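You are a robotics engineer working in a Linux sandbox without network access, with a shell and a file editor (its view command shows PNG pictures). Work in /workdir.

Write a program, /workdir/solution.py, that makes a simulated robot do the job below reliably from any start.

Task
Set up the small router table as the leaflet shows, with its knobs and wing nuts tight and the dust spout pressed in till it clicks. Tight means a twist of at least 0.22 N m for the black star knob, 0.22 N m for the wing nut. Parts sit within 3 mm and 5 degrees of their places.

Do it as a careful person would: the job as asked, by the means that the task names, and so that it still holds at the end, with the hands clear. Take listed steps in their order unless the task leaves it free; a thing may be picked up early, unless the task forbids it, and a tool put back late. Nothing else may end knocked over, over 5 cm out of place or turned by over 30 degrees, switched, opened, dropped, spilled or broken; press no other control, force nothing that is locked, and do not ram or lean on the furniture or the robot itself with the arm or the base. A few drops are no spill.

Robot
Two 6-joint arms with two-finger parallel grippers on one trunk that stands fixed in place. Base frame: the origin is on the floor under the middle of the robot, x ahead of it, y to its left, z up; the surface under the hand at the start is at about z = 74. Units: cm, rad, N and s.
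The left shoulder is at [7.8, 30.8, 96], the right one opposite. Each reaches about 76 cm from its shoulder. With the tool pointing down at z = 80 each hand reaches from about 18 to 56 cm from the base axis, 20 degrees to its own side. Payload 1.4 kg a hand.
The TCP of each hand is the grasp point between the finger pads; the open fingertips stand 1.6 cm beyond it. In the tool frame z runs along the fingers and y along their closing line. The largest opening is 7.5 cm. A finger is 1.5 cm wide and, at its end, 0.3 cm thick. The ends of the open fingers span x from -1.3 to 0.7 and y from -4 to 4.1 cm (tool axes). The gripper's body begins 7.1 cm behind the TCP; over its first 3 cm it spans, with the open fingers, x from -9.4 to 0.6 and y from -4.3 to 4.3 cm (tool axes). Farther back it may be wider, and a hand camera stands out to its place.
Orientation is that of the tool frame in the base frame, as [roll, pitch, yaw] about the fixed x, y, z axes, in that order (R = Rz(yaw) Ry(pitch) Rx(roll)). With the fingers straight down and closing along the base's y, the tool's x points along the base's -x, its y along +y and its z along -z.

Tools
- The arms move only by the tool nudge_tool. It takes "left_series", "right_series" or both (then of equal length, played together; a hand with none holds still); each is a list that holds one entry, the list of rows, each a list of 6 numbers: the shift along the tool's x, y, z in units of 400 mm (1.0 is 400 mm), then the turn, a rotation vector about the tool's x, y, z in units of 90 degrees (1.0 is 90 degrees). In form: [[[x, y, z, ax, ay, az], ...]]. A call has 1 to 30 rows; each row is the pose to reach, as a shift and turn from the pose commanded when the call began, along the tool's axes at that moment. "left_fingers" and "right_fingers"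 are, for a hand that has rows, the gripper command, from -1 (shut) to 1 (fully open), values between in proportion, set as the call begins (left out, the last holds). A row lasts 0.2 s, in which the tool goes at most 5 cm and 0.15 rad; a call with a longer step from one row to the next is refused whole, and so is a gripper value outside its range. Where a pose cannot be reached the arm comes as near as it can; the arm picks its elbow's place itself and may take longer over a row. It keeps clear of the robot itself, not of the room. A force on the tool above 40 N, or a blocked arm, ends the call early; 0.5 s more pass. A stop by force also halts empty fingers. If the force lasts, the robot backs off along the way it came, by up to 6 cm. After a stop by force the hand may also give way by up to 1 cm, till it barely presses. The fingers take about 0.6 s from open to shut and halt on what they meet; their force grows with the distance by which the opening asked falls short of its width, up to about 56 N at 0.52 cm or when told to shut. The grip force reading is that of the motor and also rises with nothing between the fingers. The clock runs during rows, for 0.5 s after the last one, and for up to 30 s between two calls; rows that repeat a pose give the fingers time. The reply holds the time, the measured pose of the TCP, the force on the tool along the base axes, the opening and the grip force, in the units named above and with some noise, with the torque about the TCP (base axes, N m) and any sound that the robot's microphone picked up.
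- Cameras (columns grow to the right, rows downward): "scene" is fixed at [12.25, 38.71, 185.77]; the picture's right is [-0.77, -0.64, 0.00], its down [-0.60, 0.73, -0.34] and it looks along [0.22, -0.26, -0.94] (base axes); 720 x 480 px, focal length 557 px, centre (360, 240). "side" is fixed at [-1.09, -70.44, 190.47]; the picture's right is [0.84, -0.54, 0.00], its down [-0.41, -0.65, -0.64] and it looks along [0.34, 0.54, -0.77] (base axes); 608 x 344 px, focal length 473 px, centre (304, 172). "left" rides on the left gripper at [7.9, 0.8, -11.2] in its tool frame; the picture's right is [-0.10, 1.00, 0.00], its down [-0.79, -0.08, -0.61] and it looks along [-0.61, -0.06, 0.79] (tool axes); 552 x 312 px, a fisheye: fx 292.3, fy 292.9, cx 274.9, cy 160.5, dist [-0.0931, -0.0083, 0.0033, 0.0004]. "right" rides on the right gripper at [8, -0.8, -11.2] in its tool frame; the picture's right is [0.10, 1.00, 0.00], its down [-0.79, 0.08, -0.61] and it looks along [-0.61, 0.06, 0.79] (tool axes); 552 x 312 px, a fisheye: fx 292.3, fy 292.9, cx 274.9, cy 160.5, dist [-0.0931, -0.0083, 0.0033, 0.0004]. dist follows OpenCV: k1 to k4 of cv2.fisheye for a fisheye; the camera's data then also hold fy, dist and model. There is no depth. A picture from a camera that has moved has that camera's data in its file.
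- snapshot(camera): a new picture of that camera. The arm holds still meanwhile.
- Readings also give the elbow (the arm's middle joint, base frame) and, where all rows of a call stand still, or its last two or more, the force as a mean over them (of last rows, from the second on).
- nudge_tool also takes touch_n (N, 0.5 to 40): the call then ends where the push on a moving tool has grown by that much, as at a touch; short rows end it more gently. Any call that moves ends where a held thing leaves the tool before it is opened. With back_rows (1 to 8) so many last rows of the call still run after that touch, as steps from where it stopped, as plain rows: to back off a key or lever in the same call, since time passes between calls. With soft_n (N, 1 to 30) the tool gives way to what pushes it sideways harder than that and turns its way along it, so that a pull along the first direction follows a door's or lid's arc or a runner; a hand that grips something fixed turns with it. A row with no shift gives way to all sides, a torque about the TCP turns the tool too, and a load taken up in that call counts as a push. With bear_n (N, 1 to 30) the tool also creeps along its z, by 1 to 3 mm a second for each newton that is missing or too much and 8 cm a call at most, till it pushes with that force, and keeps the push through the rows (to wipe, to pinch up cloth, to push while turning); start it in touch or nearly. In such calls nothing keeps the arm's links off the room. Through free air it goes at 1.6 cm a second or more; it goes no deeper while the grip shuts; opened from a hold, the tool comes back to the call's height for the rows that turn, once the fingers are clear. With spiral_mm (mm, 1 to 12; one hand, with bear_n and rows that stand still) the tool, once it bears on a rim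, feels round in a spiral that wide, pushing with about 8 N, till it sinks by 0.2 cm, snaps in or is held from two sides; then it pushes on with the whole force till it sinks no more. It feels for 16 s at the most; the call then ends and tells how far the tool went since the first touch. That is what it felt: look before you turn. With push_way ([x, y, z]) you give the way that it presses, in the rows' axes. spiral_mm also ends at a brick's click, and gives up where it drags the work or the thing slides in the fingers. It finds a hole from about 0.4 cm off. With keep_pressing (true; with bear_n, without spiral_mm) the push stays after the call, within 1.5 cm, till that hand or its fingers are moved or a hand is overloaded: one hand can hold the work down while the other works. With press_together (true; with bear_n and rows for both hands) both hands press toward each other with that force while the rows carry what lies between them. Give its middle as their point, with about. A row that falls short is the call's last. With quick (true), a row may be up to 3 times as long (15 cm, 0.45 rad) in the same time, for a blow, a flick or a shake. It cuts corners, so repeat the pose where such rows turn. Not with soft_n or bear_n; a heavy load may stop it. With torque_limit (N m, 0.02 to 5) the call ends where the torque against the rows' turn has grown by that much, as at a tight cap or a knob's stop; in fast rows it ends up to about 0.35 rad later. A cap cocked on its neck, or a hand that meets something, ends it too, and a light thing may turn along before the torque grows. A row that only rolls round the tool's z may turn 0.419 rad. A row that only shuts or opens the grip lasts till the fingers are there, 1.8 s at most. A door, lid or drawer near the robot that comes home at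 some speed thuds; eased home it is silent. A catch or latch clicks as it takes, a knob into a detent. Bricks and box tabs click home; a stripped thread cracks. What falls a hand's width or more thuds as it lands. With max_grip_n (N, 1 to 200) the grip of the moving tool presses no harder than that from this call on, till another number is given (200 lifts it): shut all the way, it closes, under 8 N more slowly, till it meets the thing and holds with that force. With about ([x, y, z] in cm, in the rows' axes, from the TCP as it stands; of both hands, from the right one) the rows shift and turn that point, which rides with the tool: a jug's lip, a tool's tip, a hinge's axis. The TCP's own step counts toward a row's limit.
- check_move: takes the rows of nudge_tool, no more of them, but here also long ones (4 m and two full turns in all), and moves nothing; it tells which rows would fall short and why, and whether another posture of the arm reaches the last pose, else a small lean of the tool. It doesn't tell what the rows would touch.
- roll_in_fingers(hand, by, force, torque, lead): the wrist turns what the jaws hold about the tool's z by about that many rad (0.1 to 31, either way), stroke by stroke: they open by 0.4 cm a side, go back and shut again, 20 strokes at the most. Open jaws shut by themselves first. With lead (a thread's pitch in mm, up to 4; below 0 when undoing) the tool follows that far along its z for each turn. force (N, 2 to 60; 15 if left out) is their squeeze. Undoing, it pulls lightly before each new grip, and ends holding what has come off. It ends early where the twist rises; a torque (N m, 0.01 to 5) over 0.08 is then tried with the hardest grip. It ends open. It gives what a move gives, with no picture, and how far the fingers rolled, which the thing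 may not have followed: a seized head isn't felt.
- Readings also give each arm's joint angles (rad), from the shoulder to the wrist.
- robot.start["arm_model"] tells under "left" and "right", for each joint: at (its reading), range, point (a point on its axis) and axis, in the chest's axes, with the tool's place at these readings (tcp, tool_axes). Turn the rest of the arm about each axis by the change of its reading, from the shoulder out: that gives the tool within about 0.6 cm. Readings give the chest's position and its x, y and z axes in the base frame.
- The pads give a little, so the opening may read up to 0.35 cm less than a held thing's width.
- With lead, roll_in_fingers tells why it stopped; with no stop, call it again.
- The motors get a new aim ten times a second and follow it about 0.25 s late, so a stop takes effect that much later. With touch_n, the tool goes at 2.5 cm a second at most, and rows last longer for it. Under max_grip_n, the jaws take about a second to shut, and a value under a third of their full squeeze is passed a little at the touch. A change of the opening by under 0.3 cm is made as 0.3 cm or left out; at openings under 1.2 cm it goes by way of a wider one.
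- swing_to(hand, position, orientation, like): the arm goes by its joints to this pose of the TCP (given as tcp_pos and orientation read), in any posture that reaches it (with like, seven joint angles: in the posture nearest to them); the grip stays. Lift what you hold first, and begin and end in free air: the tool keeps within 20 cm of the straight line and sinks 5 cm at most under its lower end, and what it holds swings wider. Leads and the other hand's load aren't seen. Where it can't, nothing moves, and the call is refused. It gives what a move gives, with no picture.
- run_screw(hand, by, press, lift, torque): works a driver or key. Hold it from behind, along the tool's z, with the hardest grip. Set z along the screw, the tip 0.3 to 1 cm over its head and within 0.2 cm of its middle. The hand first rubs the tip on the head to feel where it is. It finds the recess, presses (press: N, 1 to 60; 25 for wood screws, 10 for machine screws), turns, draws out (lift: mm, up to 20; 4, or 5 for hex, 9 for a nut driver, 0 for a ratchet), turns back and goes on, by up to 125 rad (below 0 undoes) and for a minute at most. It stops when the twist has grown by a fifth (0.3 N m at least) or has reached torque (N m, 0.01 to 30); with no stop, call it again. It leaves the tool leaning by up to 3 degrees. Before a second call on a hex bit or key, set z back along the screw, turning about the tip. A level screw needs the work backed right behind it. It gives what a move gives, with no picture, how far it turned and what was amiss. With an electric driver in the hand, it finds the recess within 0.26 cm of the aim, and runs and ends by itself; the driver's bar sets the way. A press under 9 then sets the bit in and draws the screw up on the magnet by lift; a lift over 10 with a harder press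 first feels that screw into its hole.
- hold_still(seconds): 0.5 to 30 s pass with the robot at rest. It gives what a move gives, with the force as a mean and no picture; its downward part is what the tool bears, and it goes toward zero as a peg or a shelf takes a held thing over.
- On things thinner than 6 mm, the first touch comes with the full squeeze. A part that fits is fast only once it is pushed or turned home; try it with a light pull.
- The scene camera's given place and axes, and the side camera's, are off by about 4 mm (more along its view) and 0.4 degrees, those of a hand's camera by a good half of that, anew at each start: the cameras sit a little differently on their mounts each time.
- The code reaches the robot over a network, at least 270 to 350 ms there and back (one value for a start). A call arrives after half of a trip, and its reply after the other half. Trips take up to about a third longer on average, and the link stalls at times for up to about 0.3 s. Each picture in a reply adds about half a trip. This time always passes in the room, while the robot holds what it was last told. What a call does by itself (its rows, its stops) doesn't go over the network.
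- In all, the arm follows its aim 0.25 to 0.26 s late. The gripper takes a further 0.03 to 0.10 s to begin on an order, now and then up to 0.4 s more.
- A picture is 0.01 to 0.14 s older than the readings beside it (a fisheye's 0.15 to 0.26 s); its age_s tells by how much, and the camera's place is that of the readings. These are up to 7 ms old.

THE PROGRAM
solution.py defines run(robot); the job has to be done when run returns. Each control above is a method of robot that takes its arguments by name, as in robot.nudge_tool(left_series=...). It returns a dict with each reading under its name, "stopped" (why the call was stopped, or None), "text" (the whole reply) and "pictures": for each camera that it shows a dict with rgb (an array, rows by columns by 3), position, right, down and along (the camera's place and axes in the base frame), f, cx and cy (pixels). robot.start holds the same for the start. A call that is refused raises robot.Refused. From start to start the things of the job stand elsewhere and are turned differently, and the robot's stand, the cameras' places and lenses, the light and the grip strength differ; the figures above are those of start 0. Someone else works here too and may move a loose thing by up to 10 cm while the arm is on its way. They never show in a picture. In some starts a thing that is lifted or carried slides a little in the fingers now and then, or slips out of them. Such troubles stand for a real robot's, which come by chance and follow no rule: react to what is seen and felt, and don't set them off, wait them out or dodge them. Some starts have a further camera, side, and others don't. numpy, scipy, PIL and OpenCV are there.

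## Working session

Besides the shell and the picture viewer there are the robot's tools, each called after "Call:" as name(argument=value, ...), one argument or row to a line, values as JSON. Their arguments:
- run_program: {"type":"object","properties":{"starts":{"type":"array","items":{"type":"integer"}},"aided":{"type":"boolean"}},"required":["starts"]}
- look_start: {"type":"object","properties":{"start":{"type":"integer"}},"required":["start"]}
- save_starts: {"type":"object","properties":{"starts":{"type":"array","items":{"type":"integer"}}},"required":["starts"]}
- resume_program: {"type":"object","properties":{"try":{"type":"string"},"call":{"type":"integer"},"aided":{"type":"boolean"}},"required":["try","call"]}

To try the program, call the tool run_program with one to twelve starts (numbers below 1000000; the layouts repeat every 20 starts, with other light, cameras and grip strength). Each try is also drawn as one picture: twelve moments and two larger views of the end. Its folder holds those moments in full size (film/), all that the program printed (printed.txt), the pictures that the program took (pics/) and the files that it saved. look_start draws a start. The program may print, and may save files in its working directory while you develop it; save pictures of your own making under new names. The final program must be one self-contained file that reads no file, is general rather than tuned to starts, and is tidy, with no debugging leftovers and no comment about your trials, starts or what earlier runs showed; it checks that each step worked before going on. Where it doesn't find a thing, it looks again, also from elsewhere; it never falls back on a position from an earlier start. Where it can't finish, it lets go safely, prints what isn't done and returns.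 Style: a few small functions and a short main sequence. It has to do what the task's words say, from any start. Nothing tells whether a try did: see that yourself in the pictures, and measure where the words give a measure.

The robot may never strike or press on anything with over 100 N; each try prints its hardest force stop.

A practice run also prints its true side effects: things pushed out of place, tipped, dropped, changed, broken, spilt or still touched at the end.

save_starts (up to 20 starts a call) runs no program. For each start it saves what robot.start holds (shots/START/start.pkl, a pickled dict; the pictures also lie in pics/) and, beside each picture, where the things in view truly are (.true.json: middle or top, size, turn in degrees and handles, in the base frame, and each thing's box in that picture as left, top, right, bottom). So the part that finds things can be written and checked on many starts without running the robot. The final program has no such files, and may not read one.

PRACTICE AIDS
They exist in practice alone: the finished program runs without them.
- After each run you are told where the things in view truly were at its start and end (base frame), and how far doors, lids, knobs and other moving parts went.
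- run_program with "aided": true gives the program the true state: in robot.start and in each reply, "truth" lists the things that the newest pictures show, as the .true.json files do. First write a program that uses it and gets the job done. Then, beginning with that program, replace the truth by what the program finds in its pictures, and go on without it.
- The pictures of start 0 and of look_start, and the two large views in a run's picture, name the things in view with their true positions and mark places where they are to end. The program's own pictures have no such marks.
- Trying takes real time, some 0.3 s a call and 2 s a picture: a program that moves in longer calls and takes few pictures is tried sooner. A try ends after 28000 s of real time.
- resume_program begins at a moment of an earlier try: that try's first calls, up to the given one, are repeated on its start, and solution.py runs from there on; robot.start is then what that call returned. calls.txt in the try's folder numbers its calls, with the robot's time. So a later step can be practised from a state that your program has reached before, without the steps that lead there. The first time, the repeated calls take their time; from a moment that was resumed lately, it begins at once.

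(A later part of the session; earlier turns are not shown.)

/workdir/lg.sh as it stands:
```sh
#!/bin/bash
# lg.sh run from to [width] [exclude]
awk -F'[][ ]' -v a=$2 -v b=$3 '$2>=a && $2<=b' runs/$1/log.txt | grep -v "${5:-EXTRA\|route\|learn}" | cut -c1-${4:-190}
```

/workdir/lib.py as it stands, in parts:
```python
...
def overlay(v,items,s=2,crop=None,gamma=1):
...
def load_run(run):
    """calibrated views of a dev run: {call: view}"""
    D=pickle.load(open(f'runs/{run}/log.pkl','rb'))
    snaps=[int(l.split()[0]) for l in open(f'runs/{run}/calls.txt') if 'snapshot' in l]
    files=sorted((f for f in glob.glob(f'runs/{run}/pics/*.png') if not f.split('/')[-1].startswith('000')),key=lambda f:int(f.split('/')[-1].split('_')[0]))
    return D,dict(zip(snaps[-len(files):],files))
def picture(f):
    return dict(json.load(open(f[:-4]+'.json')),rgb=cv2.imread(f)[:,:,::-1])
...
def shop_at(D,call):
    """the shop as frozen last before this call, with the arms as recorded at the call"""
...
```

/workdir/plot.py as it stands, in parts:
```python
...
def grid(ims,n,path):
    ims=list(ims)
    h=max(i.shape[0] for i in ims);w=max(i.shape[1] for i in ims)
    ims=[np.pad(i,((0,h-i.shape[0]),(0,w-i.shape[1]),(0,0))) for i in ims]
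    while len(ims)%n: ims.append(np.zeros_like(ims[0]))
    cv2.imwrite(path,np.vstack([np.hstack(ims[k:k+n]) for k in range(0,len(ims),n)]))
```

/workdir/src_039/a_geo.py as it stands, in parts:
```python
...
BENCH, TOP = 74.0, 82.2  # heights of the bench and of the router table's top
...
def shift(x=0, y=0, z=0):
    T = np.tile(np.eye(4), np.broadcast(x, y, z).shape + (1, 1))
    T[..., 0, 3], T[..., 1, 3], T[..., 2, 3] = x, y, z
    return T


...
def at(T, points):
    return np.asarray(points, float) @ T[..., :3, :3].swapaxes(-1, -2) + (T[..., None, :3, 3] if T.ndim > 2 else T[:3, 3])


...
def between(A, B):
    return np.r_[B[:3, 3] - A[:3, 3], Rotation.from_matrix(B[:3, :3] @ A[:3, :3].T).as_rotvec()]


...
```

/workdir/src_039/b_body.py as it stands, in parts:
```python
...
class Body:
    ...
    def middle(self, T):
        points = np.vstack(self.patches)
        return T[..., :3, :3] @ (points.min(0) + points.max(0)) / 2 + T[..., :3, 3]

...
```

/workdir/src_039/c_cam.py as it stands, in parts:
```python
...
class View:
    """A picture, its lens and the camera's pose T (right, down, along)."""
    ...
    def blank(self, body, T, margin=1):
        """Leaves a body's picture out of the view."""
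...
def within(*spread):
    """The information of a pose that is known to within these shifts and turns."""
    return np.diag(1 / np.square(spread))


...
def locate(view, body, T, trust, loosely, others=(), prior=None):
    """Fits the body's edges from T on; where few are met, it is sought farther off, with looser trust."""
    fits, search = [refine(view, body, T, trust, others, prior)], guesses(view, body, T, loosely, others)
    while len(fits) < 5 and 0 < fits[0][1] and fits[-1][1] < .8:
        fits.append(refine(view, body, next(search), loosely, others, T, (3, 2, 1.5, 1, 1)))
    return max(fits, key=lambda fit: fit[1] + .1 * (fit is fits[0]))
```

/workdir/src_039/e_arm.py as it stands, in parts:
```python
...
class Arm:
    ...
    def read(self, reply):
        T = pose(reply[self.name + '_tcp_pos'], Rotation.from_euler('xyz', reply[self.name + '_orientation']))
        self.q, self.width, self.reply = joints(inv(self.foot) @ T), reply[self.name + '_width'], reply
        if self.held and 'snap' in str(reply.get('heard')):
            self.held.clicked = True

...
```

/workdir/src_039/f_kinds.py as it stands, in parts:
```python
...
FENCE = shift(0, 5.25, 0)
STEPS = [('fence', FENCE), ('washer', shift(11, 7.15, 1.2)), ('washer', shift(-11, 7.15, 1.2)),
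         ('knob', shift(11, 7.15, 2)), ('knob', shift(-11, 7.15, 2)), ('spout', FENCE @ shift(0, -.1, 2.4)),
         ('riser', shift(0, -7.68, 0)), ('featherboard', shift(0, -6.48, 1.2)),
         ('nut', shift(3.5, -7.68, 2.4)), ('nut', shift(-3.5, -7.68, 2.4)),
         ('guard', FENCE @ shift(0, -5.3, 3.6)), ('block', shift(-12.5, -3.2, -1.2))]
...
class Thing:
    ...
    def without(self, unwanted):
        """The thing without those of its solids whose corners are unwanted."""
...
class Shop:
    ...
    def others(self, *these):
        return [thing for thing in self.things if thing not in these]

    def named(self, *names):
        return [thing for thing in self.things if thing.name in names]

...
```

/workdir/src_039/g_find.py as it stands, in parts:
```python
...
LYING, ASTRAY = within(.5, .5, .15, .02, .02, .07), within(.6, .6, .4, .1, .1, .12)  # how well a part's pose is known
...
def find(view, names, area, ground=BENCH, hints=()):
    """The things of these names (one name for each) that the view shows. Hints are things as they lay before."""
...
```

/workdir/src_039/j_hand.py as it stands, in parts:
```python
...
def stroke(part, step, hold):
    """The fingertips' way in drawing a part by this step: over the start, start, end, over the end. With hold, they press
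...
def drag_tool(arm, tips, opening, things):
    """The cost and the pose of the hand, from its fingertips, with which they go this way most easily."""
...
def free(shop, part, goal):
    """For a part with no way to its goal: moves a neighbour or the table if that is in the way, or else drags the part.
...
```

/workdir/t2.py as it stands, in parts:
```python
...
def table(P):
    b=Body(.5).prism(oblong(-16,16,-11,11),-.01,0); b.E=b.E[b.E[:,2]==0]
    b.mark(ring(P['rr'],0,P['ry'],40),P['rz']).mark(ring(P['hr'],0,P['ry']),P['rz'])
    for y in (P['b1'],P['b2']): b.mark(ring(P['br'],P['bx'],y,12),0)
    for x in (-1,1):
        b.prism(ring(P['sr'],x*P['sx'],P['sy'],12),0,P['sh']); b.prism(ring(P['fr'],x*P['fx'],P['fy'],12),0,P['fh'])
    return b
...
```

```bash
cd /workdir; cat src/b_body.py | head -150; cat > /tmp/t82.py <<'E'
exec(open('lib.py').read())
D,files=load_run('039_start82')
shop=shop_at(D,190); shop.lost={}
w=shop.named('washer')[0]; w.T=shift(52.28,19.57,74)
print([(t.name,t.middle().round(1)) for t in shop.things])
print(shop.table.T, shop.named('leaflet')[0].T)
pickle.dump(0,open('/tmp/x','wb'))
arm=shop.arms[0]
for step in ([0,8,0],[0,4,0],[-1,3,0],[-2,0,0],[0,-8,0],[-2,7,0]):
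  for hold in (None,.2,.7):
    step=np.array(step,float)
    r=[drag_tool(arm,stroke(w,step,hold),0 if hold else 1,th)[0] for th in (shop.others(w),shop.others(w,shop.table),shop.others(w,*shop.named('leaflet')))]
    print(step,hold,np.round(r,1))
E
python3 /tmp/t82.py 2>&1 | tail -40
```

```text
# ---------------------------------------------------------------- shapes

class Body:
    """A shape: its edges (place, tangent, the normals of both faces, rounded or not), the patches that bear
    its colour, and its convex solids, by their planes and by their corners."""

    def __init__(self, step, bevel=0):
        self.step, self.bevel, self.edges, self.patches, self.solids, self.corners = step, bevel, np.zeros((0, 13)), [], [], []

    def edge(self, a, b, n1, n2, T, rounded=False):
        n = max(1, round(norm(b - a) / self.step))
        places = at(T, a + (b - a) * ((np.arange(n) + .5) / n)[:, None] - self.bevel * (n1 + n2) * (n1 @ n2 < .5))
        rest = np.r_[(np.array([unit(b - a), n1, n2]) @ T[:3, :3].T).ravel(), rounded]
        self.edges = np.vstack([self.edges, np.c_[places, np.tile(rest, (n, 1))]])

    def solid(self, points):
        self.solids.append(np.unique(ConvexHull(points).equations.round(5), axis=0))
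        self.corners.append(np.array(points, float))
        return self

    def prism(self, outline, z0, z1, T=np.eye(4)):
        A = np.c_[outline, np.zeros(len(outline))]
        B = np.roll(A, -1, 0)
        normals = unit(np.cross(B - A, Z))
        for a, b, n, before in zip(A, B, normals, np.roll(normals, 1, 0)):
            self.edge(a + Z * z1, b + Z * z1, Z, n, T)
            self.edge(a + Z * z0, b + Z * z0, -Z, n, T)
            self.edge(a + Z * z0, a + Z * z1, n, before, T, n @ before > .8)
        self.patches.append(at(T, np.vstack([A + Z * z0, A + Z * z1])))
        return self.solid(self.patches[-1])

    def mark(self, outline, z, T=np.eye(4)):
        A = np.c_[outline, np.full(len(outline), z)]
        for a, b in zip(A, np.roll(A, -1, 0)):
            self.edge(a, b, Z, Z, T)
        self.patches.append(at(T, A))
        return self

    def joined(self, other, T, edges):
        """This shape together with another one at pose T, with or without its edges."""
        both, E = Body(self.step), other.edges[:None if edges else 0]
        turned = (E[:, 3:12].reshape(-1, 3) @ T[:3, :3].T).reshape(-1, 9)
        both.edges = np.vstack([self.edges, np.c_[at(T, E[:, :3]), turned, E[:, 12]]])
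        both.patches, both.solids = self.patches, self.solids + [planes @ inv(T) for planes in other.solids]
        both.corners = self.corners + [at(T, corners) for corners in other.corners]
        return both

    def resting(self, T, ground=BENCH):
        """The pose T, raised or lowered onto the ground."""
        return shift(z=ground - self.floor(T)) @ T

    def floor(self, T):
        return at(T, np.vstack(self.corners))[..., 2].min(-1)

    def middle(self, T):
        points = np.vstack(self.patches)
        return T[..., :3, :3] @ (points.min(0) + points.max(0)) / 2 + T[..., :3, 3]

    def size(self):
        return norm(np.ptp(np.vstack(self.patches), axis=0))

    def hides(self, eye, points, slack):
        """Which points lie in or behind the shape, shrunk by slack, as seen from eye."""
        hidden = np.zeros(len(points), bool)
        for planes in self.solids:
            rate = (points - eye) @ planes[:, :3].T + 1e-9
            t = -(planes[:, :3] @ eye + planes[:, 3] + slack) / rate
            hidden |= np.where(rate < 0, t, 0).max(1) < np.where(rate > 0, t, 1).min(1).clip(None, 1)
        return hidden


def table_shape():
    body = Body(.5).mark(oblong(-16, 16, -11, 11), 0).mark(ring(2.57, 0, .4, 40), 0).mark(ring(1.25, 0, .4), 0)
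    body.solid([(x, y, z) for x in (-16, 16) for y in (-11, 11) for z in (-8.2, 0)])
    for side in (-1, 1):
        body.mark(ring(.38, -12.5, -3.2 + 1.4 * side, 12), 0)
        body.prism(ring(.4, 11 * side, 7.15, 12), 0, 2.7).prism(ring(.27, 3.5 * side, -7.68, 12), 0, 3)
    return body


def fence_shape():
    body = Body(.5).prism(oblong(-15, 15, -3.3, 4.7), 0, 1.2).prism(oblong(-15, 15, -4.7, -3.3), 0, 4.8)
    body.prism(oblong(-3, 3, -3.3, 2.7), 1.2, 3.6).mark(ring(1.48, 0, -.1), 3.6)
    for side in (-1, 1):
        body.mark(ring(.4, 11 * side, 1.9, 12), 1.2).mark(ring(.28, 2.5 * side, -4, 12), 4.8)
    return body


def board_shape(outline, y):
    return Body(.4, .03).prism(np.array(outline), 0, 1.2).mark(ring(.34, -3.5, y, 12), 1.2).mark(ring(.34, 3.5, y, 12), 1.2)


def knob_shape():
    body = Body(.3).prism(ring(1, n=36) * (1.95 - .18 * np.cos(np.arange(36) * pi / 3))[:, None], 1.32, 2.34)
    body.solids[0][:, 3] += .2  # the hull would hide the hollows between the lobes
    return body.prism(ring(.97), 0, 1.32)


def nut_shape():
    wing = np.array([[.6, .2], [1.25, .53], [1.8, 1.4], [1.8, 1.9], [1.33, 2.17], [.6, 1]])
    body = Body(.2).prism(ring(.62, n=12), 0, .95)
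    return body.prism(wing, -.08, .08, turn(X, pi / 2)).prism(wing, -.08, .08, turn(Z, pi) @ turn(X, pi / 2))


def guard_shape():
    shield = np.vstack([[[3.5, .6], [-3.5, .6]], ring(1.3, -2.2, -.7, 16)[8:13], np.roll(ring(1.3, 2.2, -.7, 16), -1, 0)[11:]])
    body = Body(.3, .02).prism(oblong(-3.5, 3.5, .6, 2), 1.2, 3.6).prism(shield, 1.25, 1.5)
    return body.prism(ring(.24, -2.5, 1.3, 12), 0, 1.2).prism(ring(.24, 2.5, 1.3, 12), 0, 1.2)


def block_shape():
    body = Body(.3, .03).prism(oblong(-1.4, 1.4, -2.4, 2.4), 1.2, 3.6)
    body.prism(ring(.32, 0, -1.4, 12), 0, 1.2).prism(ring(.32, 0, 1.4, 12), 0, 1.2)
    del body.patches[1:]  # the pins are bare metal
    return body


def spout_shape():
    body = Body(.3).prism(ring(1.45), 0, 1.2).prism(ring(2), 1.2, 1.6).prism(ring(1.7), 1.6, 5.2)
    return body.mark(ring(1.5), 5.2).mark(ring(1.25), 0, turn(X, pi))


def leaflet_shape():
    body = Body(1).mark(oblong(-21, 21, 0, 30.6), 0, shift(0, -9.6, 9) @ turn(X, pi / 3))
    for *ends, foot in ((-22.3, 22.3, 7.5), (-22.3, -21, 0), (21, 22.3, 0)):
        body.solid([(x, y, z) for x in ends for y, z in ((-9.6, foot), (10, foot), (5.7, 35.5), (-9.6, 9))])
    return body


SHAPES = dict(
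    leaflet=leaflet_shape(),
    trunk=Body(9).prism(oblong(-20, 18.7, -45, 45), 77, 87.5).prism(ring(8.5, 6, 30, 8), 87, 103).prism(ring(8.5, 6, -30, 8), 87, 103),
    stud=Body(.5).prism(ring(.3), 0, 1.3), stores=Body(9).prism(oblong(10, 90, 0, 30), 0, 14),
    rack=Body(.5).prism(oblong(-8.4, 8.4, -3.4, 3.4), 0, 1.2),
    table=table_shape(), fence=fence_shape(), knob=knob_shape(), nut=nut_shape(), guard=guard_shape(), block=block_shape(),
    riser=board_shape(oblong(-5.5, 5.5, -1.8, 1.8), 0),
    featherboard=board_shape([[-5.5, -2.8], [5.5, -2.8], [5.5, .4], [4.2, 2.8], [-5.2, 2.8], [-4, .4], [-5.5, .4]], -1.2),
    washer=Body(.3, .025).prism(ring(1.2, n=28), 0, .8).mark(ring(.44, n=12), .8),
    spout=spout_shape())
[('trunk', array([-0.7,  0. , 90. ])), ('table', array([36. , 13.3, 83.7])), ('leaflet', array([62.6, 17.1, 96.3])), ('featherboard', array([48.9, 62. , 74.6])), ('riser', array([37.8, 71.4, 74.6])), ('nut', array([ 26.4, -18.6,  74.5])), ('washer', array([52.3, 19.6, 74.4])), ('nut', array([ 52.4, -29.9,  74.6])), ('spout', array([62.3, 56.2, 75.9])), ('rack', array([ 48.8, -13.6,  74.6])), ('guard', array([ 54.3, -18.2,  75.8])), ('knob', array([ 32.9, -19.8,  75.2])), ('stores', array([50. , 93.9, 81. ])), ('knob', array([ 37.5, -11.5,  75.1])), ('block', array([48.6, 46.2, 76.4]))]
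[[-0.    1.    0.   35.97]
 [-1.   -0.    0.   13.3 ]
 [ 0.    0.    1.   82.2 ]
 [ 0.    0.    0.    1.  ]] [[ 0.01  1.    0.02 64.17]
 [-1.    0.01 -0.   17.13]
 [-0.   -0.02  1.   74.05]
 [ 0.    0.    0.    1.  ]]
[0. 8. 0.] None [inf 0.4 0.1]
[0. 8. 0.] 0.2 [inf 0.3 0.1]
[0. 8. 0.] 0.7 [inf 0.3 0.1]
[0. 4. 0.] None [inf 0.4 0.1]
[0. 4. 0.] 0.2 [inf 0.3 0.1]
[0. 4. 0.] 0.7 [inf 0.3 0.1]
[-1.  3.  0.] None [inf 0.5 0.4]
[-1.  3.  0.] 0.2 [inf 0.3 0.2]
[-1.  3.  0.] 0.7 [inf 0.3 0.2]
[-2.  0.  0.] None [inf 0.7 1. ]
[-2.  0.  0.] 0.2 [inf 0.3 0.5]
[-2.  0.  0.] 0.7 [inf 0.3 0.5]
[ 0. -8.  0.] None [inf 0.3 0.2]
[ 0. -8.  0.] 0.2 [inf 0.3 0.2]
[ 0. -8.  0.] 0.7 [inf 0.3 0.2]
[-2.  7.  0.] None [inf 0.4 1.1]
[-2.  7.  0.] 0.2 [inf 0.3 0.4]
[-2.  7.  0.] 0.7 [inf 0.3 0.4]
```

```bash
cd /workdir; grep -h "haul \|DONE\|TROUBLE\|drag \|INJECT" runs/039_start84/log.txt | cut -c1-170 | head -70; ./lg.sh 039_start84 1075 1130 200 'follow\|learn\|route' | tail -50
```

```text
[62 164] DONE fence TRUE [ 0.51 -0.08 -0.  ] tilt 0 yaw 0.0
[62 164] haul [-3.5  -7.68  1.4 ] [-7.71  9.19  0.  ] cost 3.4 far [0. 0. 0. 0. 0. 0. 0. 0. 0. 0. 0.] yaw -7.0 edge 0.4 ['washer']
[62 164] INJECT hide [35.57 18.97 74.4 ]
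[62 164] haul [-3.5  -7.68  1.4 ] [-7.71  9.19  0.  ] cost 3.4 far [0. 0. 0. 0. 0. 0. 0. 0. 0. 0. 0.] yaw -7.0 edge 0.4 []
[122 313] DONE washer TRUE [ 1.24  0.03 -0.  ] tilt 0 yaw -103.0
[212 668] haul [ 3.5  -7.68  1.4 ] [ 2.57 -3.06  0.  ] cost 1.5 far [0. 0. 0. 0. 0. 0. 0. 0. 0. 0.] yaw 5.0 edge 0.3 []
[223 704] haul [-11.     7.15   1.3 ] [-1.53  1.29  0.  ] cost 0.5 far [0. 0. 0. 0. 0. 0. 0. 0. 0. 0.] yaw 3.0 edge 1.5 []
[233 731] haul [ 3.5  -7.68  1.4 ] [0. 0. 0.] cost 0.0 far [0. 0. 0. 0. 0. 0. 0. 0. 0. 0.] yaw 0.0 edge 1.4 []
[235 739] haul [ 3.5  -7.68  1.4 ] [0. 0. 0.] cost 0.0 far [0. 0. 0. 0. 0. 0. 0. 0. 0. 0.] yaw 0.0 edge 1.4 []
[235 739] TROUBLE the washer is out of reach
[339 1136] haul [ 3.5  -7.68  1.4 ] [0. 0. 0.] cost 0.0 far [0. 0. 0. 0. 0. 0. 0. 0. 0. 0.] yaw 0.0 edge 1.4 []
[339 1136] TROUBLE the washer is out of reach
[441 1524] haul [-11.     7.15   1.3 ] [-3.13 17.73  0.  ] cost 45.7 far [0. 1. 0. 0. 0. 0. 0. 0. 0. 0.] yaw 18.0 edge -1.5 ['riser', 'featherboard']
[464 1594] haul [-11.     7.15   1.3 ] [-3.13 17.73  0.  ] cost 45.7 far [0. 1. 0. 0. 0. 0. 0. 0. 0. 0.] yaw 18.0 edge -1.5 ['featherboard']
[487 1661] haul [-11.     7.15   1.3 ] [-3.13 17.73  0.  ] cost 45.8 far [0. 1. 0. 0. 0. 0. 0. 0. 0. 0.] yaw 18.0 edge -1.5 []
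[499 1694] haul [ 3.5  -7.68  1.4 ] [-2.    3.46  0.  ] cost 25.0 far [2. 0. 2. 0. 0. 0. 0. 0. 0. 0.] yaw -6.0 edge -1.9 []
[510 1715] haul [-11.     7.15   1.3 ] [ 0.69 -3.94  0.  ] cost 16.9 far [0. 0. 0. 0. 0. 0. 0. 0. 0. 0.] yaw -4.0 edge -1.2 []
[521 1740] haul [-3.5  -7.68  1.4 ] [-3.06  2.57  0.  ] cost 12.1 far [0. 0. 0. 0. 0. 0. 0. 0. 0. 0.] yaw -2.0 edge -2.1 []
[532 1761] TROUBLE no washer is to be found
[584 1860] DONE washer TRUE [ 0.7  -0.44 -0.  ] tilt 0 yaw 115.0
[702 2174] DONE knob TRUE [-0.62 -0.57 -0.  ] tilt 0 yaw -1.4
[837 2532] DONE knob TRUE [ 0.7  -0.44  0.  ] tilt 0 yaw 179.3
[887 2642] DONE spout TRUE [ 0.53 -0.2   0.  ] tilt 0 yaw 52.0
[918 2724] DONE riser TRUE [-0.25  0.32  0.  ] tilt 0 yaw -180.0
[951 2791] DONE featherboard TRUE [-0.24  0.74  0.  ] tilt 0 yaw 0.0
[1079 3145] DONE nut TRUE [0.97 0.3  0.  ] tilt 0 yaw 4.1
[1075 3140] screw -0.85 0.17 [ 1.21  0.16 -0.85 -1.54 -4.44 43.8 ] F [2.2, 1.3, -0.2] M [0.03, 0.08, 0.4] w 1.33 lag [ -8. -27.  13. -18.  17.  56.]
[1079 3145] DONE nut TRUE [0.97 0.3  0.  ] tilt 0 yaw 4.1
[1079 3145] STATE 9
[1079 3145] examine nut [ 40.56 -22.24  74.61]
[1083 3160]    noted nut [ 40.04 -22.3   74.59] 0.67 [0.77 0.82] [-8.47 -5.95 -1.07] tilt 90.2/90 yaw 96.9/91.0
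[1083 3160] plan nut [ 40.04 -22.3 ] 450 cost 6.1 right first 0.4 to [37.42 -7.5 ] 0.0 lean 8.0 8.0
[1085 3166] part nut share 0.61 moved [ 2.4  -0.69  0.21  0.03  0.02 -1.28] truth [-6.05 -6.89 -0.86] tilt 90.2/90 yaw 95.6/91.0
[1087 3168] part nut share 0.6 moved [-0.3   0.1  -0.12  0.02  0.03 -0.8 ] truth [-6.33 -6.94 -0.98] tilt 90.0/90 yaw 94.8/91.0
[1089 3173] grip nut 3.48 F [-2.1, 0.6, 6.5] M [-0.01, 0.03, 0.06] w 3.48 lag [ -7.  30.  10. -29.  17.  13.]
[1091 3175] held nut share 0.53 moved [-0.61 -0.27 -0.22 -0.02  0.18  0.03] truth [-4.89 -7.06 -1.02] tilt 89.9/90 yaw 94.5/91.0 w 3.48
[1093 3182] held nut share 0.51 moved [-0.01  0.18 -0.09 -0.   -0.01  0.04] truth [-5.87 -3.83  0.1 ] tilt 90.0/90 yaw -157.9/-162.0 w 3.48
[1097 3191] examine nut [36.97 -6.48 74.62]
[1099 3195]    noted nut [36.86 -6.67 74.63] 0.66 [0.85 0.68] [-7.43 -5.53 -0.71] tilt 90.1/90 yaw -160.7/-161.0
[1099 3195] plan nut [36.86 -6.67] 450 cost 4.2 right first 0.5 to [37.08 -6.7 ] 0.5 lean 28.0 50.0
[1101 3201] part nut share 0.64 moved [ 1.17 -1.64  0.41  0.    0.01  0.25] truth [-6.31 -7.18 -0.3 ] tilt 90.0/90 yaw -160.4/-161.0
[1103 3204] part nut share 0.61 moved [2.12 0.19 0.42 0.   0.02 1.06] truth [-4.44 -7.05  0.03] tilt 90.0/90 yaw -159.3/-161.0
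[1105 3208] grip nut 3.48 F [-0.6, 1.5, 3.3] M [0.02, 0.1, -0.01] w 3.48 lag [-15.  33.   9. -43.  10. -18.]
[1107 3210] held nut share 0.65 moved [ 3.43 -0.02  0.98  0.04  0.2  -0.09] truth [-5.35 -7.42 -0.37] tilt 89.8/90 yaw -159.2/-161.0 w 3.48
[1109 3217] held nut share 0.74 moved [ 0.52 -0.42  0.26  0.1  -0.23 -0.19] truth [-6.45 -3.02  0.45] tilt 11.5/13 yaw -157.5/-158.0 w 3.48
[1113 3225] examine nut [37.03 -6.51 75.19]
[1116 3233]    noted nut [37.12 -7.02 75.08] 0.56 [0.84 0.53] [-6.76 -5.18 -0.07] tilt 0.0/0 yaw 22.4/-158.0
[1116 3233] plan nut [37.12 -7.02] 450 cost 1.8 left first 0.0 to goal 0.3 lean 10.0 10.0
[1121 3256] part nut share 0.46 moved [ 1.67  0.08 -0.03 -0.02  0.06  1.22] truth [-5.08 -5.1  -0.09] tilt 0.0/0 yaw 23.6/-158.0
[1123 3259] part nut share 0.49 moved [ 0.25 -0.08  0.01 -0.03 -0.03  0.2 ] truth [-4.83 -5.17 -0.08] tilt 0.0/0 yaw 23.8/-158.0
[1125 3264] grip nut 3.48 F [-2.5, 4.4, 0.8] M [0.03, 0.02, -0.01] w 3.48 lag [ -7.  28. -18. -14. -19. -14.]
[1127 3266] held nut share 0.39 moved [-1.22  0.27 -0.49 -0.02 -0.17 -0.01] truth [-2.72 -4.44  0.87] tilt 0.5/1 yaw 24.0/-158.0 w 3.48
[1127 3266] STATE held
[1129 3277] HALT time
[1129 3277] END real 3902 cpu 499
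```

```bash
cd /workdir; ./lg.sh 039_start95 578 700 200 'learn\|route\|noted [a-mo-r]' | head -90; cat e10.py
```

```text
[579 1439]    follow left 6 miss [ 0.87 -0.1   1.7  -1.01 -4.97 -3.55]
[580 1439] table left share 0.75 sd [0.19 0.43 0.44 3.47 3.55 3.16]
[580 1439] check featherboard 0.88 [ 0.35 -0.44 -0.53  0.33 -0.14  0.1 ] TRUE [-0.18 -0.25  0.  ] tilt 0 yaw 0.0
[581 1439] DONE featherboard TRUE [-0.18 -0.25  0.  ] tilt 0 yaw 0.0
[581 1439] STATE 8
[581 1439] INJECT ghost
[581 1439] haul [0.   5.15 2.4 ] [18.  0.  0.] cost 11.5 far [0. 0. 0. 0.] yaw 3.0 edge 8.6 []
[582 1446]    follow left 22 miss [ 0.01  0.11  0.85  1.33 -0.91  4.46]
[583 1446] table left share 0.86 sd [0.47 0.41 0.42 2.83 3.48 3.56]
[584 1449]    follow left 8 miss [-0.53  0.4   0.47  1.99  3.07  1.63]
[585 1451] stud 3.34
[587 1460] EXTRA {'heard': 'pop'}
[587 1460]    follow left 39 miss [  6.12  -3.8   28.59 -26.38 -53.24   0.32]
[587 1460] hauled [  6.12  -3.8   28.59 -26.38 -53.24   0.32] F [-14.0, 1.7, 4.9] M [0.04, 0.19, 0.08] w 3.32 lag [  20.   62.  -25. -128.  -17.   34.]
[588 1462]    follow left 1 miss [-1.18 -0.97  0.92 -4.52  4.83 -3.47]
[589 1463] EXTRA {'heard': 'thud'}
[590 1465]    follow left 6 miss [ 1.1  -1.59  0.71 -2.66 -4.16  0.04]
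[591 1468]    follow left 8 miss [-0.63  0.45 -0.3   0.1   0.33  1.18]
[592 1468] table left share 0.4 sd [1.12 1.18 1.44 9.34 9.71 6.5 ]
[592 1468] TROUBLE the table is not where it should be
[596 1479]    follow left 30 miss [ 0.73 -1.06 -0.03 -3.95 -4.04 -3.89]
[597 1479] table seen scene 0.84 [-18.65   0.9   -0.15   0.     0.    -0.05]
[597 1479]    noted nut [ 44.09 -12.12  74.62] 0.69 [0.73 0.93] [12.74 -5.14 -0.79] tilt 90.0/90 yaw -110.0/-110.0
[597 1479]    noted nut [42.35 -4.73 74.62] 0.55 [0.59 0.9 ] [12.47 -5.42 -0.79] tilt 90.0/90 yaw -19.9/-21.0
[598 1479] table seen side 0.87 [-0.02  0.07  0.12 -0.   -0.    0.  ]
[598 1479] examine nut [42.35 -4.73 74.62]
[600 1494]    follow right 35 miss [-0.41 -1.16 -2.72 -5.81  1.21  0.37]
[601 1494]    noted nut [42.21 -4.78 74.62] 0.76 [0.85 0.85] [11.05 -5.95 -0.78] tilt 90.0/90 yaw -17.8/-21.0
[601 1494]    noted nut [ 44.03 -12.24  74.63] 0.68 [0.83 0.74] [12.18 -6.37 -0.69] tilt 90.1/90 yaw -110.5/-110.0
[601 1494] plan nut [42.21 -4.78] 433 cost 7.1 right first 3.4 to [ 31.58 -14.2 ] 0.6 lean 44.0 35.0
[603 1506]    follow right 33 miss [ 0.04 -0.14  0.99  1.02 -5.23 -1.  ]
[604 1506] part nut share 0.55 moved [ 0.84  0.7   0.64  0.05  0.16 -1.15] truth [11.68 -5.18 -0.14] tilt 89.9/90 yaw -19.0/-21.0
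[605 1508]    follow right 3 miss [ 0.5  -0.02  1.07  2.01  0.12  5.46]
[606 1508] part nut share 0.58 moved [-1.08 -0.14  0.48  0.07  0.11 -1.02] truth [10.54 -5.22  0.19] tilt 90.0/90 yaw -20.0/-21.0
[607 1511]    follow right 5 miss [ 1.61  0.53  2.29  5.96 -7.19  4.18]
[608 1512] grip nut 3.48 F [-2.3, -2.0, 1.0] M [-0.01, 0.08, 0.06] w 3.48 lag [  9.  23. -19. -21.  17.  13.]
[609 1514]    follow right 4 miss [-0.06 -1.56 -2.62 -4.01  4.37 -1.46]
[610 1514] held nut share 0.46 moved [ 0.18 -0.62  0.27  0.06  0.03 -0.16] truth [13.62 -7.1  -0.77] tilt 89.7/90 yaw -20.2/-20.0 w 3.48
[612 1525]    follow right 31 miss [ 2.43 -0.07 -0.81 -5.2  -9.36  1.49]
[613 1525] held nut share 0.45 moved [ 0.43  0.53 -0.11 -0.14 -0.51  0.31] truth [10.05 -5.8  -0.31] tilt 12.5/12 yaw -157.8/-159.0 w 3.48
[614 1527]    follow right 4 miss [ 0.08 -0.89 -1.13 -8.31 -6.28 -2.48]
[615 1529]    follow right 4 miss [ 2.02  0.24  1.32 -0.7  -8.91 -2.51]
[617 1533]    follow right 6 miss [ 1.29  0.66 -0.22 -1.71 -0.49 -0.26]
[617 1533] examine nut [ 31.72 -13.98  75.19]
[618 1539]    follow right 19 miss [-0.81 -1.21 -1.13 -1.06  5.76  1.25]
[619 1539]    noted nut [ 31.86 -14.32  75.09] 0.5 [0.79 0.48] [10.65 -8.19  0.04] tilt 0.3/0 yaw 20.6/-159.0
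[619 1539] plan nut [ 31.86 -14.32] 433 cost 1.9 left first 0.4 to goal 0.0 lean 11.0 10.0
[621 1550]    follow right 32 miss [-0.04 -0.17  1.33 -7.8  -5.84 -1.27]
[623 1562]    follow left 44 miss [  1.81  -3.65  -1.2  -12.19  -9.65   1.56]
[624 1562] part nut share 0.0 moved [0. 0. 0. 0. 0. 0.] truth [-39.35  37.81   0.04] tilt 0.3/0 yaw 20.6/-159.0
[624 1562] TROUBLE the nut is not where it was
[628 1575]    follow left 44 miss [ 1.02 -0.45  0.12  1.81 -4.53  0.78]
[629 1575] table seen scene 0.84 [ 0.    0.   -0.15  0.    0.    0.  ]
[629 1575]    noted nut [ 44.09 -12.12  74.62] 0.7 [0.72 0.94] [12.73 -5.14 -0.79] tilt 90.0/90 yaw -110.0/-110.0
[629 1575]    noted nut [ 36.85 -18.47  75.08] 0.56 [0.63 0.83] [10.5  -3.71 -0.  ] tilt 0.1/0 yaw 30.6/-159.0
[630 1575] table seen side 0.87 [-0.02  0.07  0.11 -0.   -0.    0.  ]
[630 1575] examine nut [ 44.09 -12.12  74.62]
[632 1589]    follow right 32 miss [-0.17 -0.21 -0.6  -4.33 -3.56 -1.35]
[633 1589]    noted nut [ 44.03 -12.19  74.62] 0.6 [0.81 0.63] [12.2  -5.85 -0.8 ] tilt 90.0/90 yaw -111.2/-110.0
[633 1589] plan nut [ 44.03 -12.19] 450 cost 5.9 right first 0.0 to [ 44.   -10.41] 0.0 lean 13.0 13.0
[634 1596]    follow right 12 miss [-0.1   0.38 -1.25 -6.61 -0.02  4.99]
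[635 1596] part nut share 0.59 moved [ 0.05 -0.5   0.07 -0.03 -0.07 -0.29] truth [12.28 -6.3  -0.74] tilt 90.1/90 yaw -111.5/-110.0
[636 1598]    follow right 3 miss [-0.55  0.56 -0.06  6.89  0.25  0.65]
[637 1598] part nut share 0.62 moved [ 0.54 -1.17  0.12 -0.03 -0.04 -0.52] truth [12.85 -7.38 -0.64] tilt 90.0/90 yaw -112.0/-110.0
[638 1601]    follow right 5 miss [-2.31 -1.4  -0.36 -2.33  7.35  0.94]
[639 1602] grip nut 3.5 F [-4.0, -0.5, 2.7] M [0.02, 0.09, -0.03] w 3.5 lag [ -6.  28. -22. -26.  11. -12.]
[640 1604]    follow right 4 miss [-0.72 -0.41  0.36  1.35  1.1  -0.22]
[641 1604] held nut share 0.58 moved [-2.5  -0.07  0.52  0.11  0.73 -0.24] truth [13.34 -5.71 -0.33] tilt 89.2/90 yaw -111.8/-108.0 w 3.5
[642 1611]    follow right 19 miss [0.   0.67 0.09 2.33 1.7  2.  ]
[643 1611] held nut share 0.48 moved [ 1.44  0.01 -1.16 -0.08 -0.97  0.19] truth [11.95 -6.44  0.64] tilt 91.1/91 yaw -0.1/4.0 w 3.5
[644 1614]    follow right 4 miss [-2.81 -1.2  -2.07 -3.69 10.67  4.94]
[645 1616]    follow right 4 miss [ 0.47 -0.62  2.79  1.13 -0.85  2.74]
[647 1619]    follow right 6 miss [-1.21  0.5   0.06  0.5   0.52  2.51]
[647 1619] examine nut [ 44.05 -11.56  74.62]
[648 1626]    follow right 21 miss [ 0.66 -1.49 -1.14 -1.9   2.02 -1.73]
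[649 1626]    noted nut [ 44.05 -11.63  74.57] 0.72 [0.83 0.81] [11.53 -7.4  -1.3 ] tilt 89.9/90 yaw 7.4/4.0
[649 1626] plan nut [ 44.05 -11.63] 450 cost 5.6 right first 1.7 to [ 31.42 -14.2 ] 0.5 lean 28.0 50.0
[650 1635]    follow right 14 miss [ 0.15 -1.02 -0.56 -2.77 -0.83 -2.32]
[651 1635] part nut share 0.72 moved [-0.93  0.77 -0.1   0.07  0.   -1.21] truth [10.37 -6.66 -1.42] tilt 90.0/90 yaw 6.1/4.0
[652 1637]    follow right 3 miss [ 0.31  0.33  0.35 -0.87 -1.84  2.59]
[653 1637] part nut share 0.75 moved [-0.28  1.43  0.1   0.03 -0.02 -0.23] truth [ 9.98 -5.19 -1.21] tilt 90.0/90 yaw 5.9/4.0
[654 1640]    follow right 5 miss [ 0.2  -0.04  1.    3.99  2.27 -0.66]
[655 1641] grip nut 3.48 F [-0.2, -1.1, 4.0] M [-0.08, 0.07, 0.05] w 3.48 lag [  8.  26.   9. -23.   8.  12.]
[656 1643]    follow right 4 miss [ 0.14 -0.52  0.36 -5.11 -1.74 -2.52]
[657 1643] held nut share 0.66 moved [ 1.61  0.03  0.77  0.02 -0.27 -0.03] truth [11.75 -6.8  -1.92] tilt 89.4/90 yaw 5.5/3.0 w 3.48
[659 1654]    follow right 32 miss [-1.26 -1.42 -1.67 -7.03  8.74 -5.26]
[660 1654] held nut share 0.58 moved [ 0.37  0.01  0.35 -0.02 -0.18  0.06] truth [11.77 -6.54 -2.75] tilt 11.9/12 yaw 157.2/153.0 w 3.48
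[661 1656]    follow right 5 miss [ 1.49 -0.18  0.27 -0.57 -2.36 -6.62]
[662 1658]    follow right 5 miss [-1.85 -0.28 -0.44  0.47 -0.63  3.36]
[664 1662]    follow right 8 miss [ 0.65  0.04 -1.38 -0.45 -3.82  1.85]
CENTRES={0:(46.2,12.2),1:(40.1,22.8),2:(35.3,16.8),3:(48.6,16.2),4:(51.5,16.6),5:(46.9,14.6),6:(50.3,14.7),7:(49.9,24.1),8:(46.4,17.2),9:(45.7,23.7),10:(49.6,27.5),11:(44.8,32.2),12:(42.3,28.5),13:(55,26.7),14:(48.9,28.2),15:(44.7,17.5),16:(45.5,22.3),17:(54.5,14.5),18:(39,23.4),19:(49.7,26)}
HIDE={17,4}; GHOST={0:(6,(10,-5)),9:(10,(0,7)),15:(8,(-10,0))}; ST=[]
_stow=stow; _fit=fit
def stow(shop,part,keep_off):
    if ST[0] in HIDE and part.name=='washer':
        HIDE.clear(); log('INJECT hide',part.middle()); shop.things.remove(part); shop.lost[part.name]=part.middle(); return
    _stow(shop,part,keep_off)
def fit(shop):
    if ST[0] in GHOST and GHOST[ST[0]][0]==12-len(shop.steps):
        p=GHOST.pop(ST[0])[1]; log('INJECT ghost'); bring_table(shop,Thing('nut',shop.table.T@shift(*p,-8)))
    _fit(shop)
def work(robot):
    c=DEV.truth['table'][0]['centre'][:2]; ST.append(min(CENTRES,key=lambda k:norm(np.subtract(CENTRES[k],c))))
    final_run(robot)
```

```bash
cd /workdir; cat > /tmp/t99.py <<'E'
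exec(open('lib.py').read())
import time
D,files=load_run('039_start99')
shop=shop_at(D,66); shop.lost={}
for a in shop.arms: a.held=None
table=shop.table
def view_of(call):
    v=View(picture(files[call])); s=[s for s in D['shots'] if s['call']==call][0]; v.T=s['cam']
    if v.k: v.free=np.unpackbits(s['free'])[:v.free.size].reshape(v.free.shape)>0
    return v
true=table.T@FENCE
items=[];ims=[]
for call in (69,70):
    v=view_of(call); t0=time.time()
    v.blank(table.without(lambda corners: corners[:, 2].min() < -8).body, table.T)
    F=find(v,[n for n,_ in STEPS],at(table.T, table.body.corners[0])[:, :2], TOP)
    print(call,[(p.name,round(p.score,2),np.round(p.dev,2)) for p in F],time.time()-t0)
    for p in F:
        if p.name=='fence':
            print(between(true,p.T)*[10,10,10,57,57,57]); fence=p
            s=locate(v,p.body,p.T,LYING,ASTRAY); print(s[1],between(true,s[0])*[10,10,10,57,57,57])
            if call==69: T0=p.T;T1=s[0]
    ims.append(overlay(v,[(p.body,p.T) for p in F],1.2))
for call in (73,82,104):
    v=view_of(call)
    for T in (T0,T1):
        s=locate(v,fence.body,T,within(.35, .35, .15, .015, .015, .06),ASTRAY,[(table.body,table.T)]); print(call,s[1],between(true,s[0])*[10,10,10,57,57,57])
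    ims.append(overlay(v,[(fence.body,s[0])],1.2))
    F=find(v,['fence'],at(table.T, table.body.corners[0])[:, :2], TOP); print([(p.name,round(p.score,2),np.round(p.dev,2),between(true,p.T)*[10,10,10,57,57,57]) for p in F])
grid(ims,2,'view/sv.png')
E
python3 /tmp/t99.py 2>&1 | tail -40
```

```text
69 [('fence', np.float32(0.49), array([0.78, 0.47], dtype=float32))] 1.5724725723266602
[-37.5   41.84  -0.01   0.01  -0.23  -5.23]
0.7710764 [-36.68  42.35   0.83   0.97  -5.45  -3.06]
70 [('fence', np.float32(0.43), array([0.74, 0.41], dtype=float32)), ('washer', np.float32(0.27), array([0.46, 0.43], dtype=float32))] 1.122300624847412
[-31.51  54.76  -0.08  -0.05   0.    -6.77]
0.64275646 [-29.38  52.46  -0.47   0.23  -9.94  -2.45]
73 0.38055125 [-40.07  40.28  -1.17   2.67  -1.33  -2.3 ]
73 0.87438774 [-29.74  37.72  12.26  -1.48 -16.51  -3.22]
[('fence', np.float32(0.31), array([0.7 , 0.21], dtype=float32), array([-47.02,  40.61,   1.26,  -0.47,  -0.14, 176.07]))]
82 0.37390503 [-36.51  36.63   1.17  -6.99  -9.97   0.2 ]
82 0.67753637 [-30.45  39.38  10.87  -1.54 -14.73  -2.86]
[]
104 0.45209578 [-38.58  42.58  -0.    -0.04  -0.38  -4.95]
104 0.5168287 [-39.48  43.28   2.11   0.76   0.96  -4.51]
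[]
```

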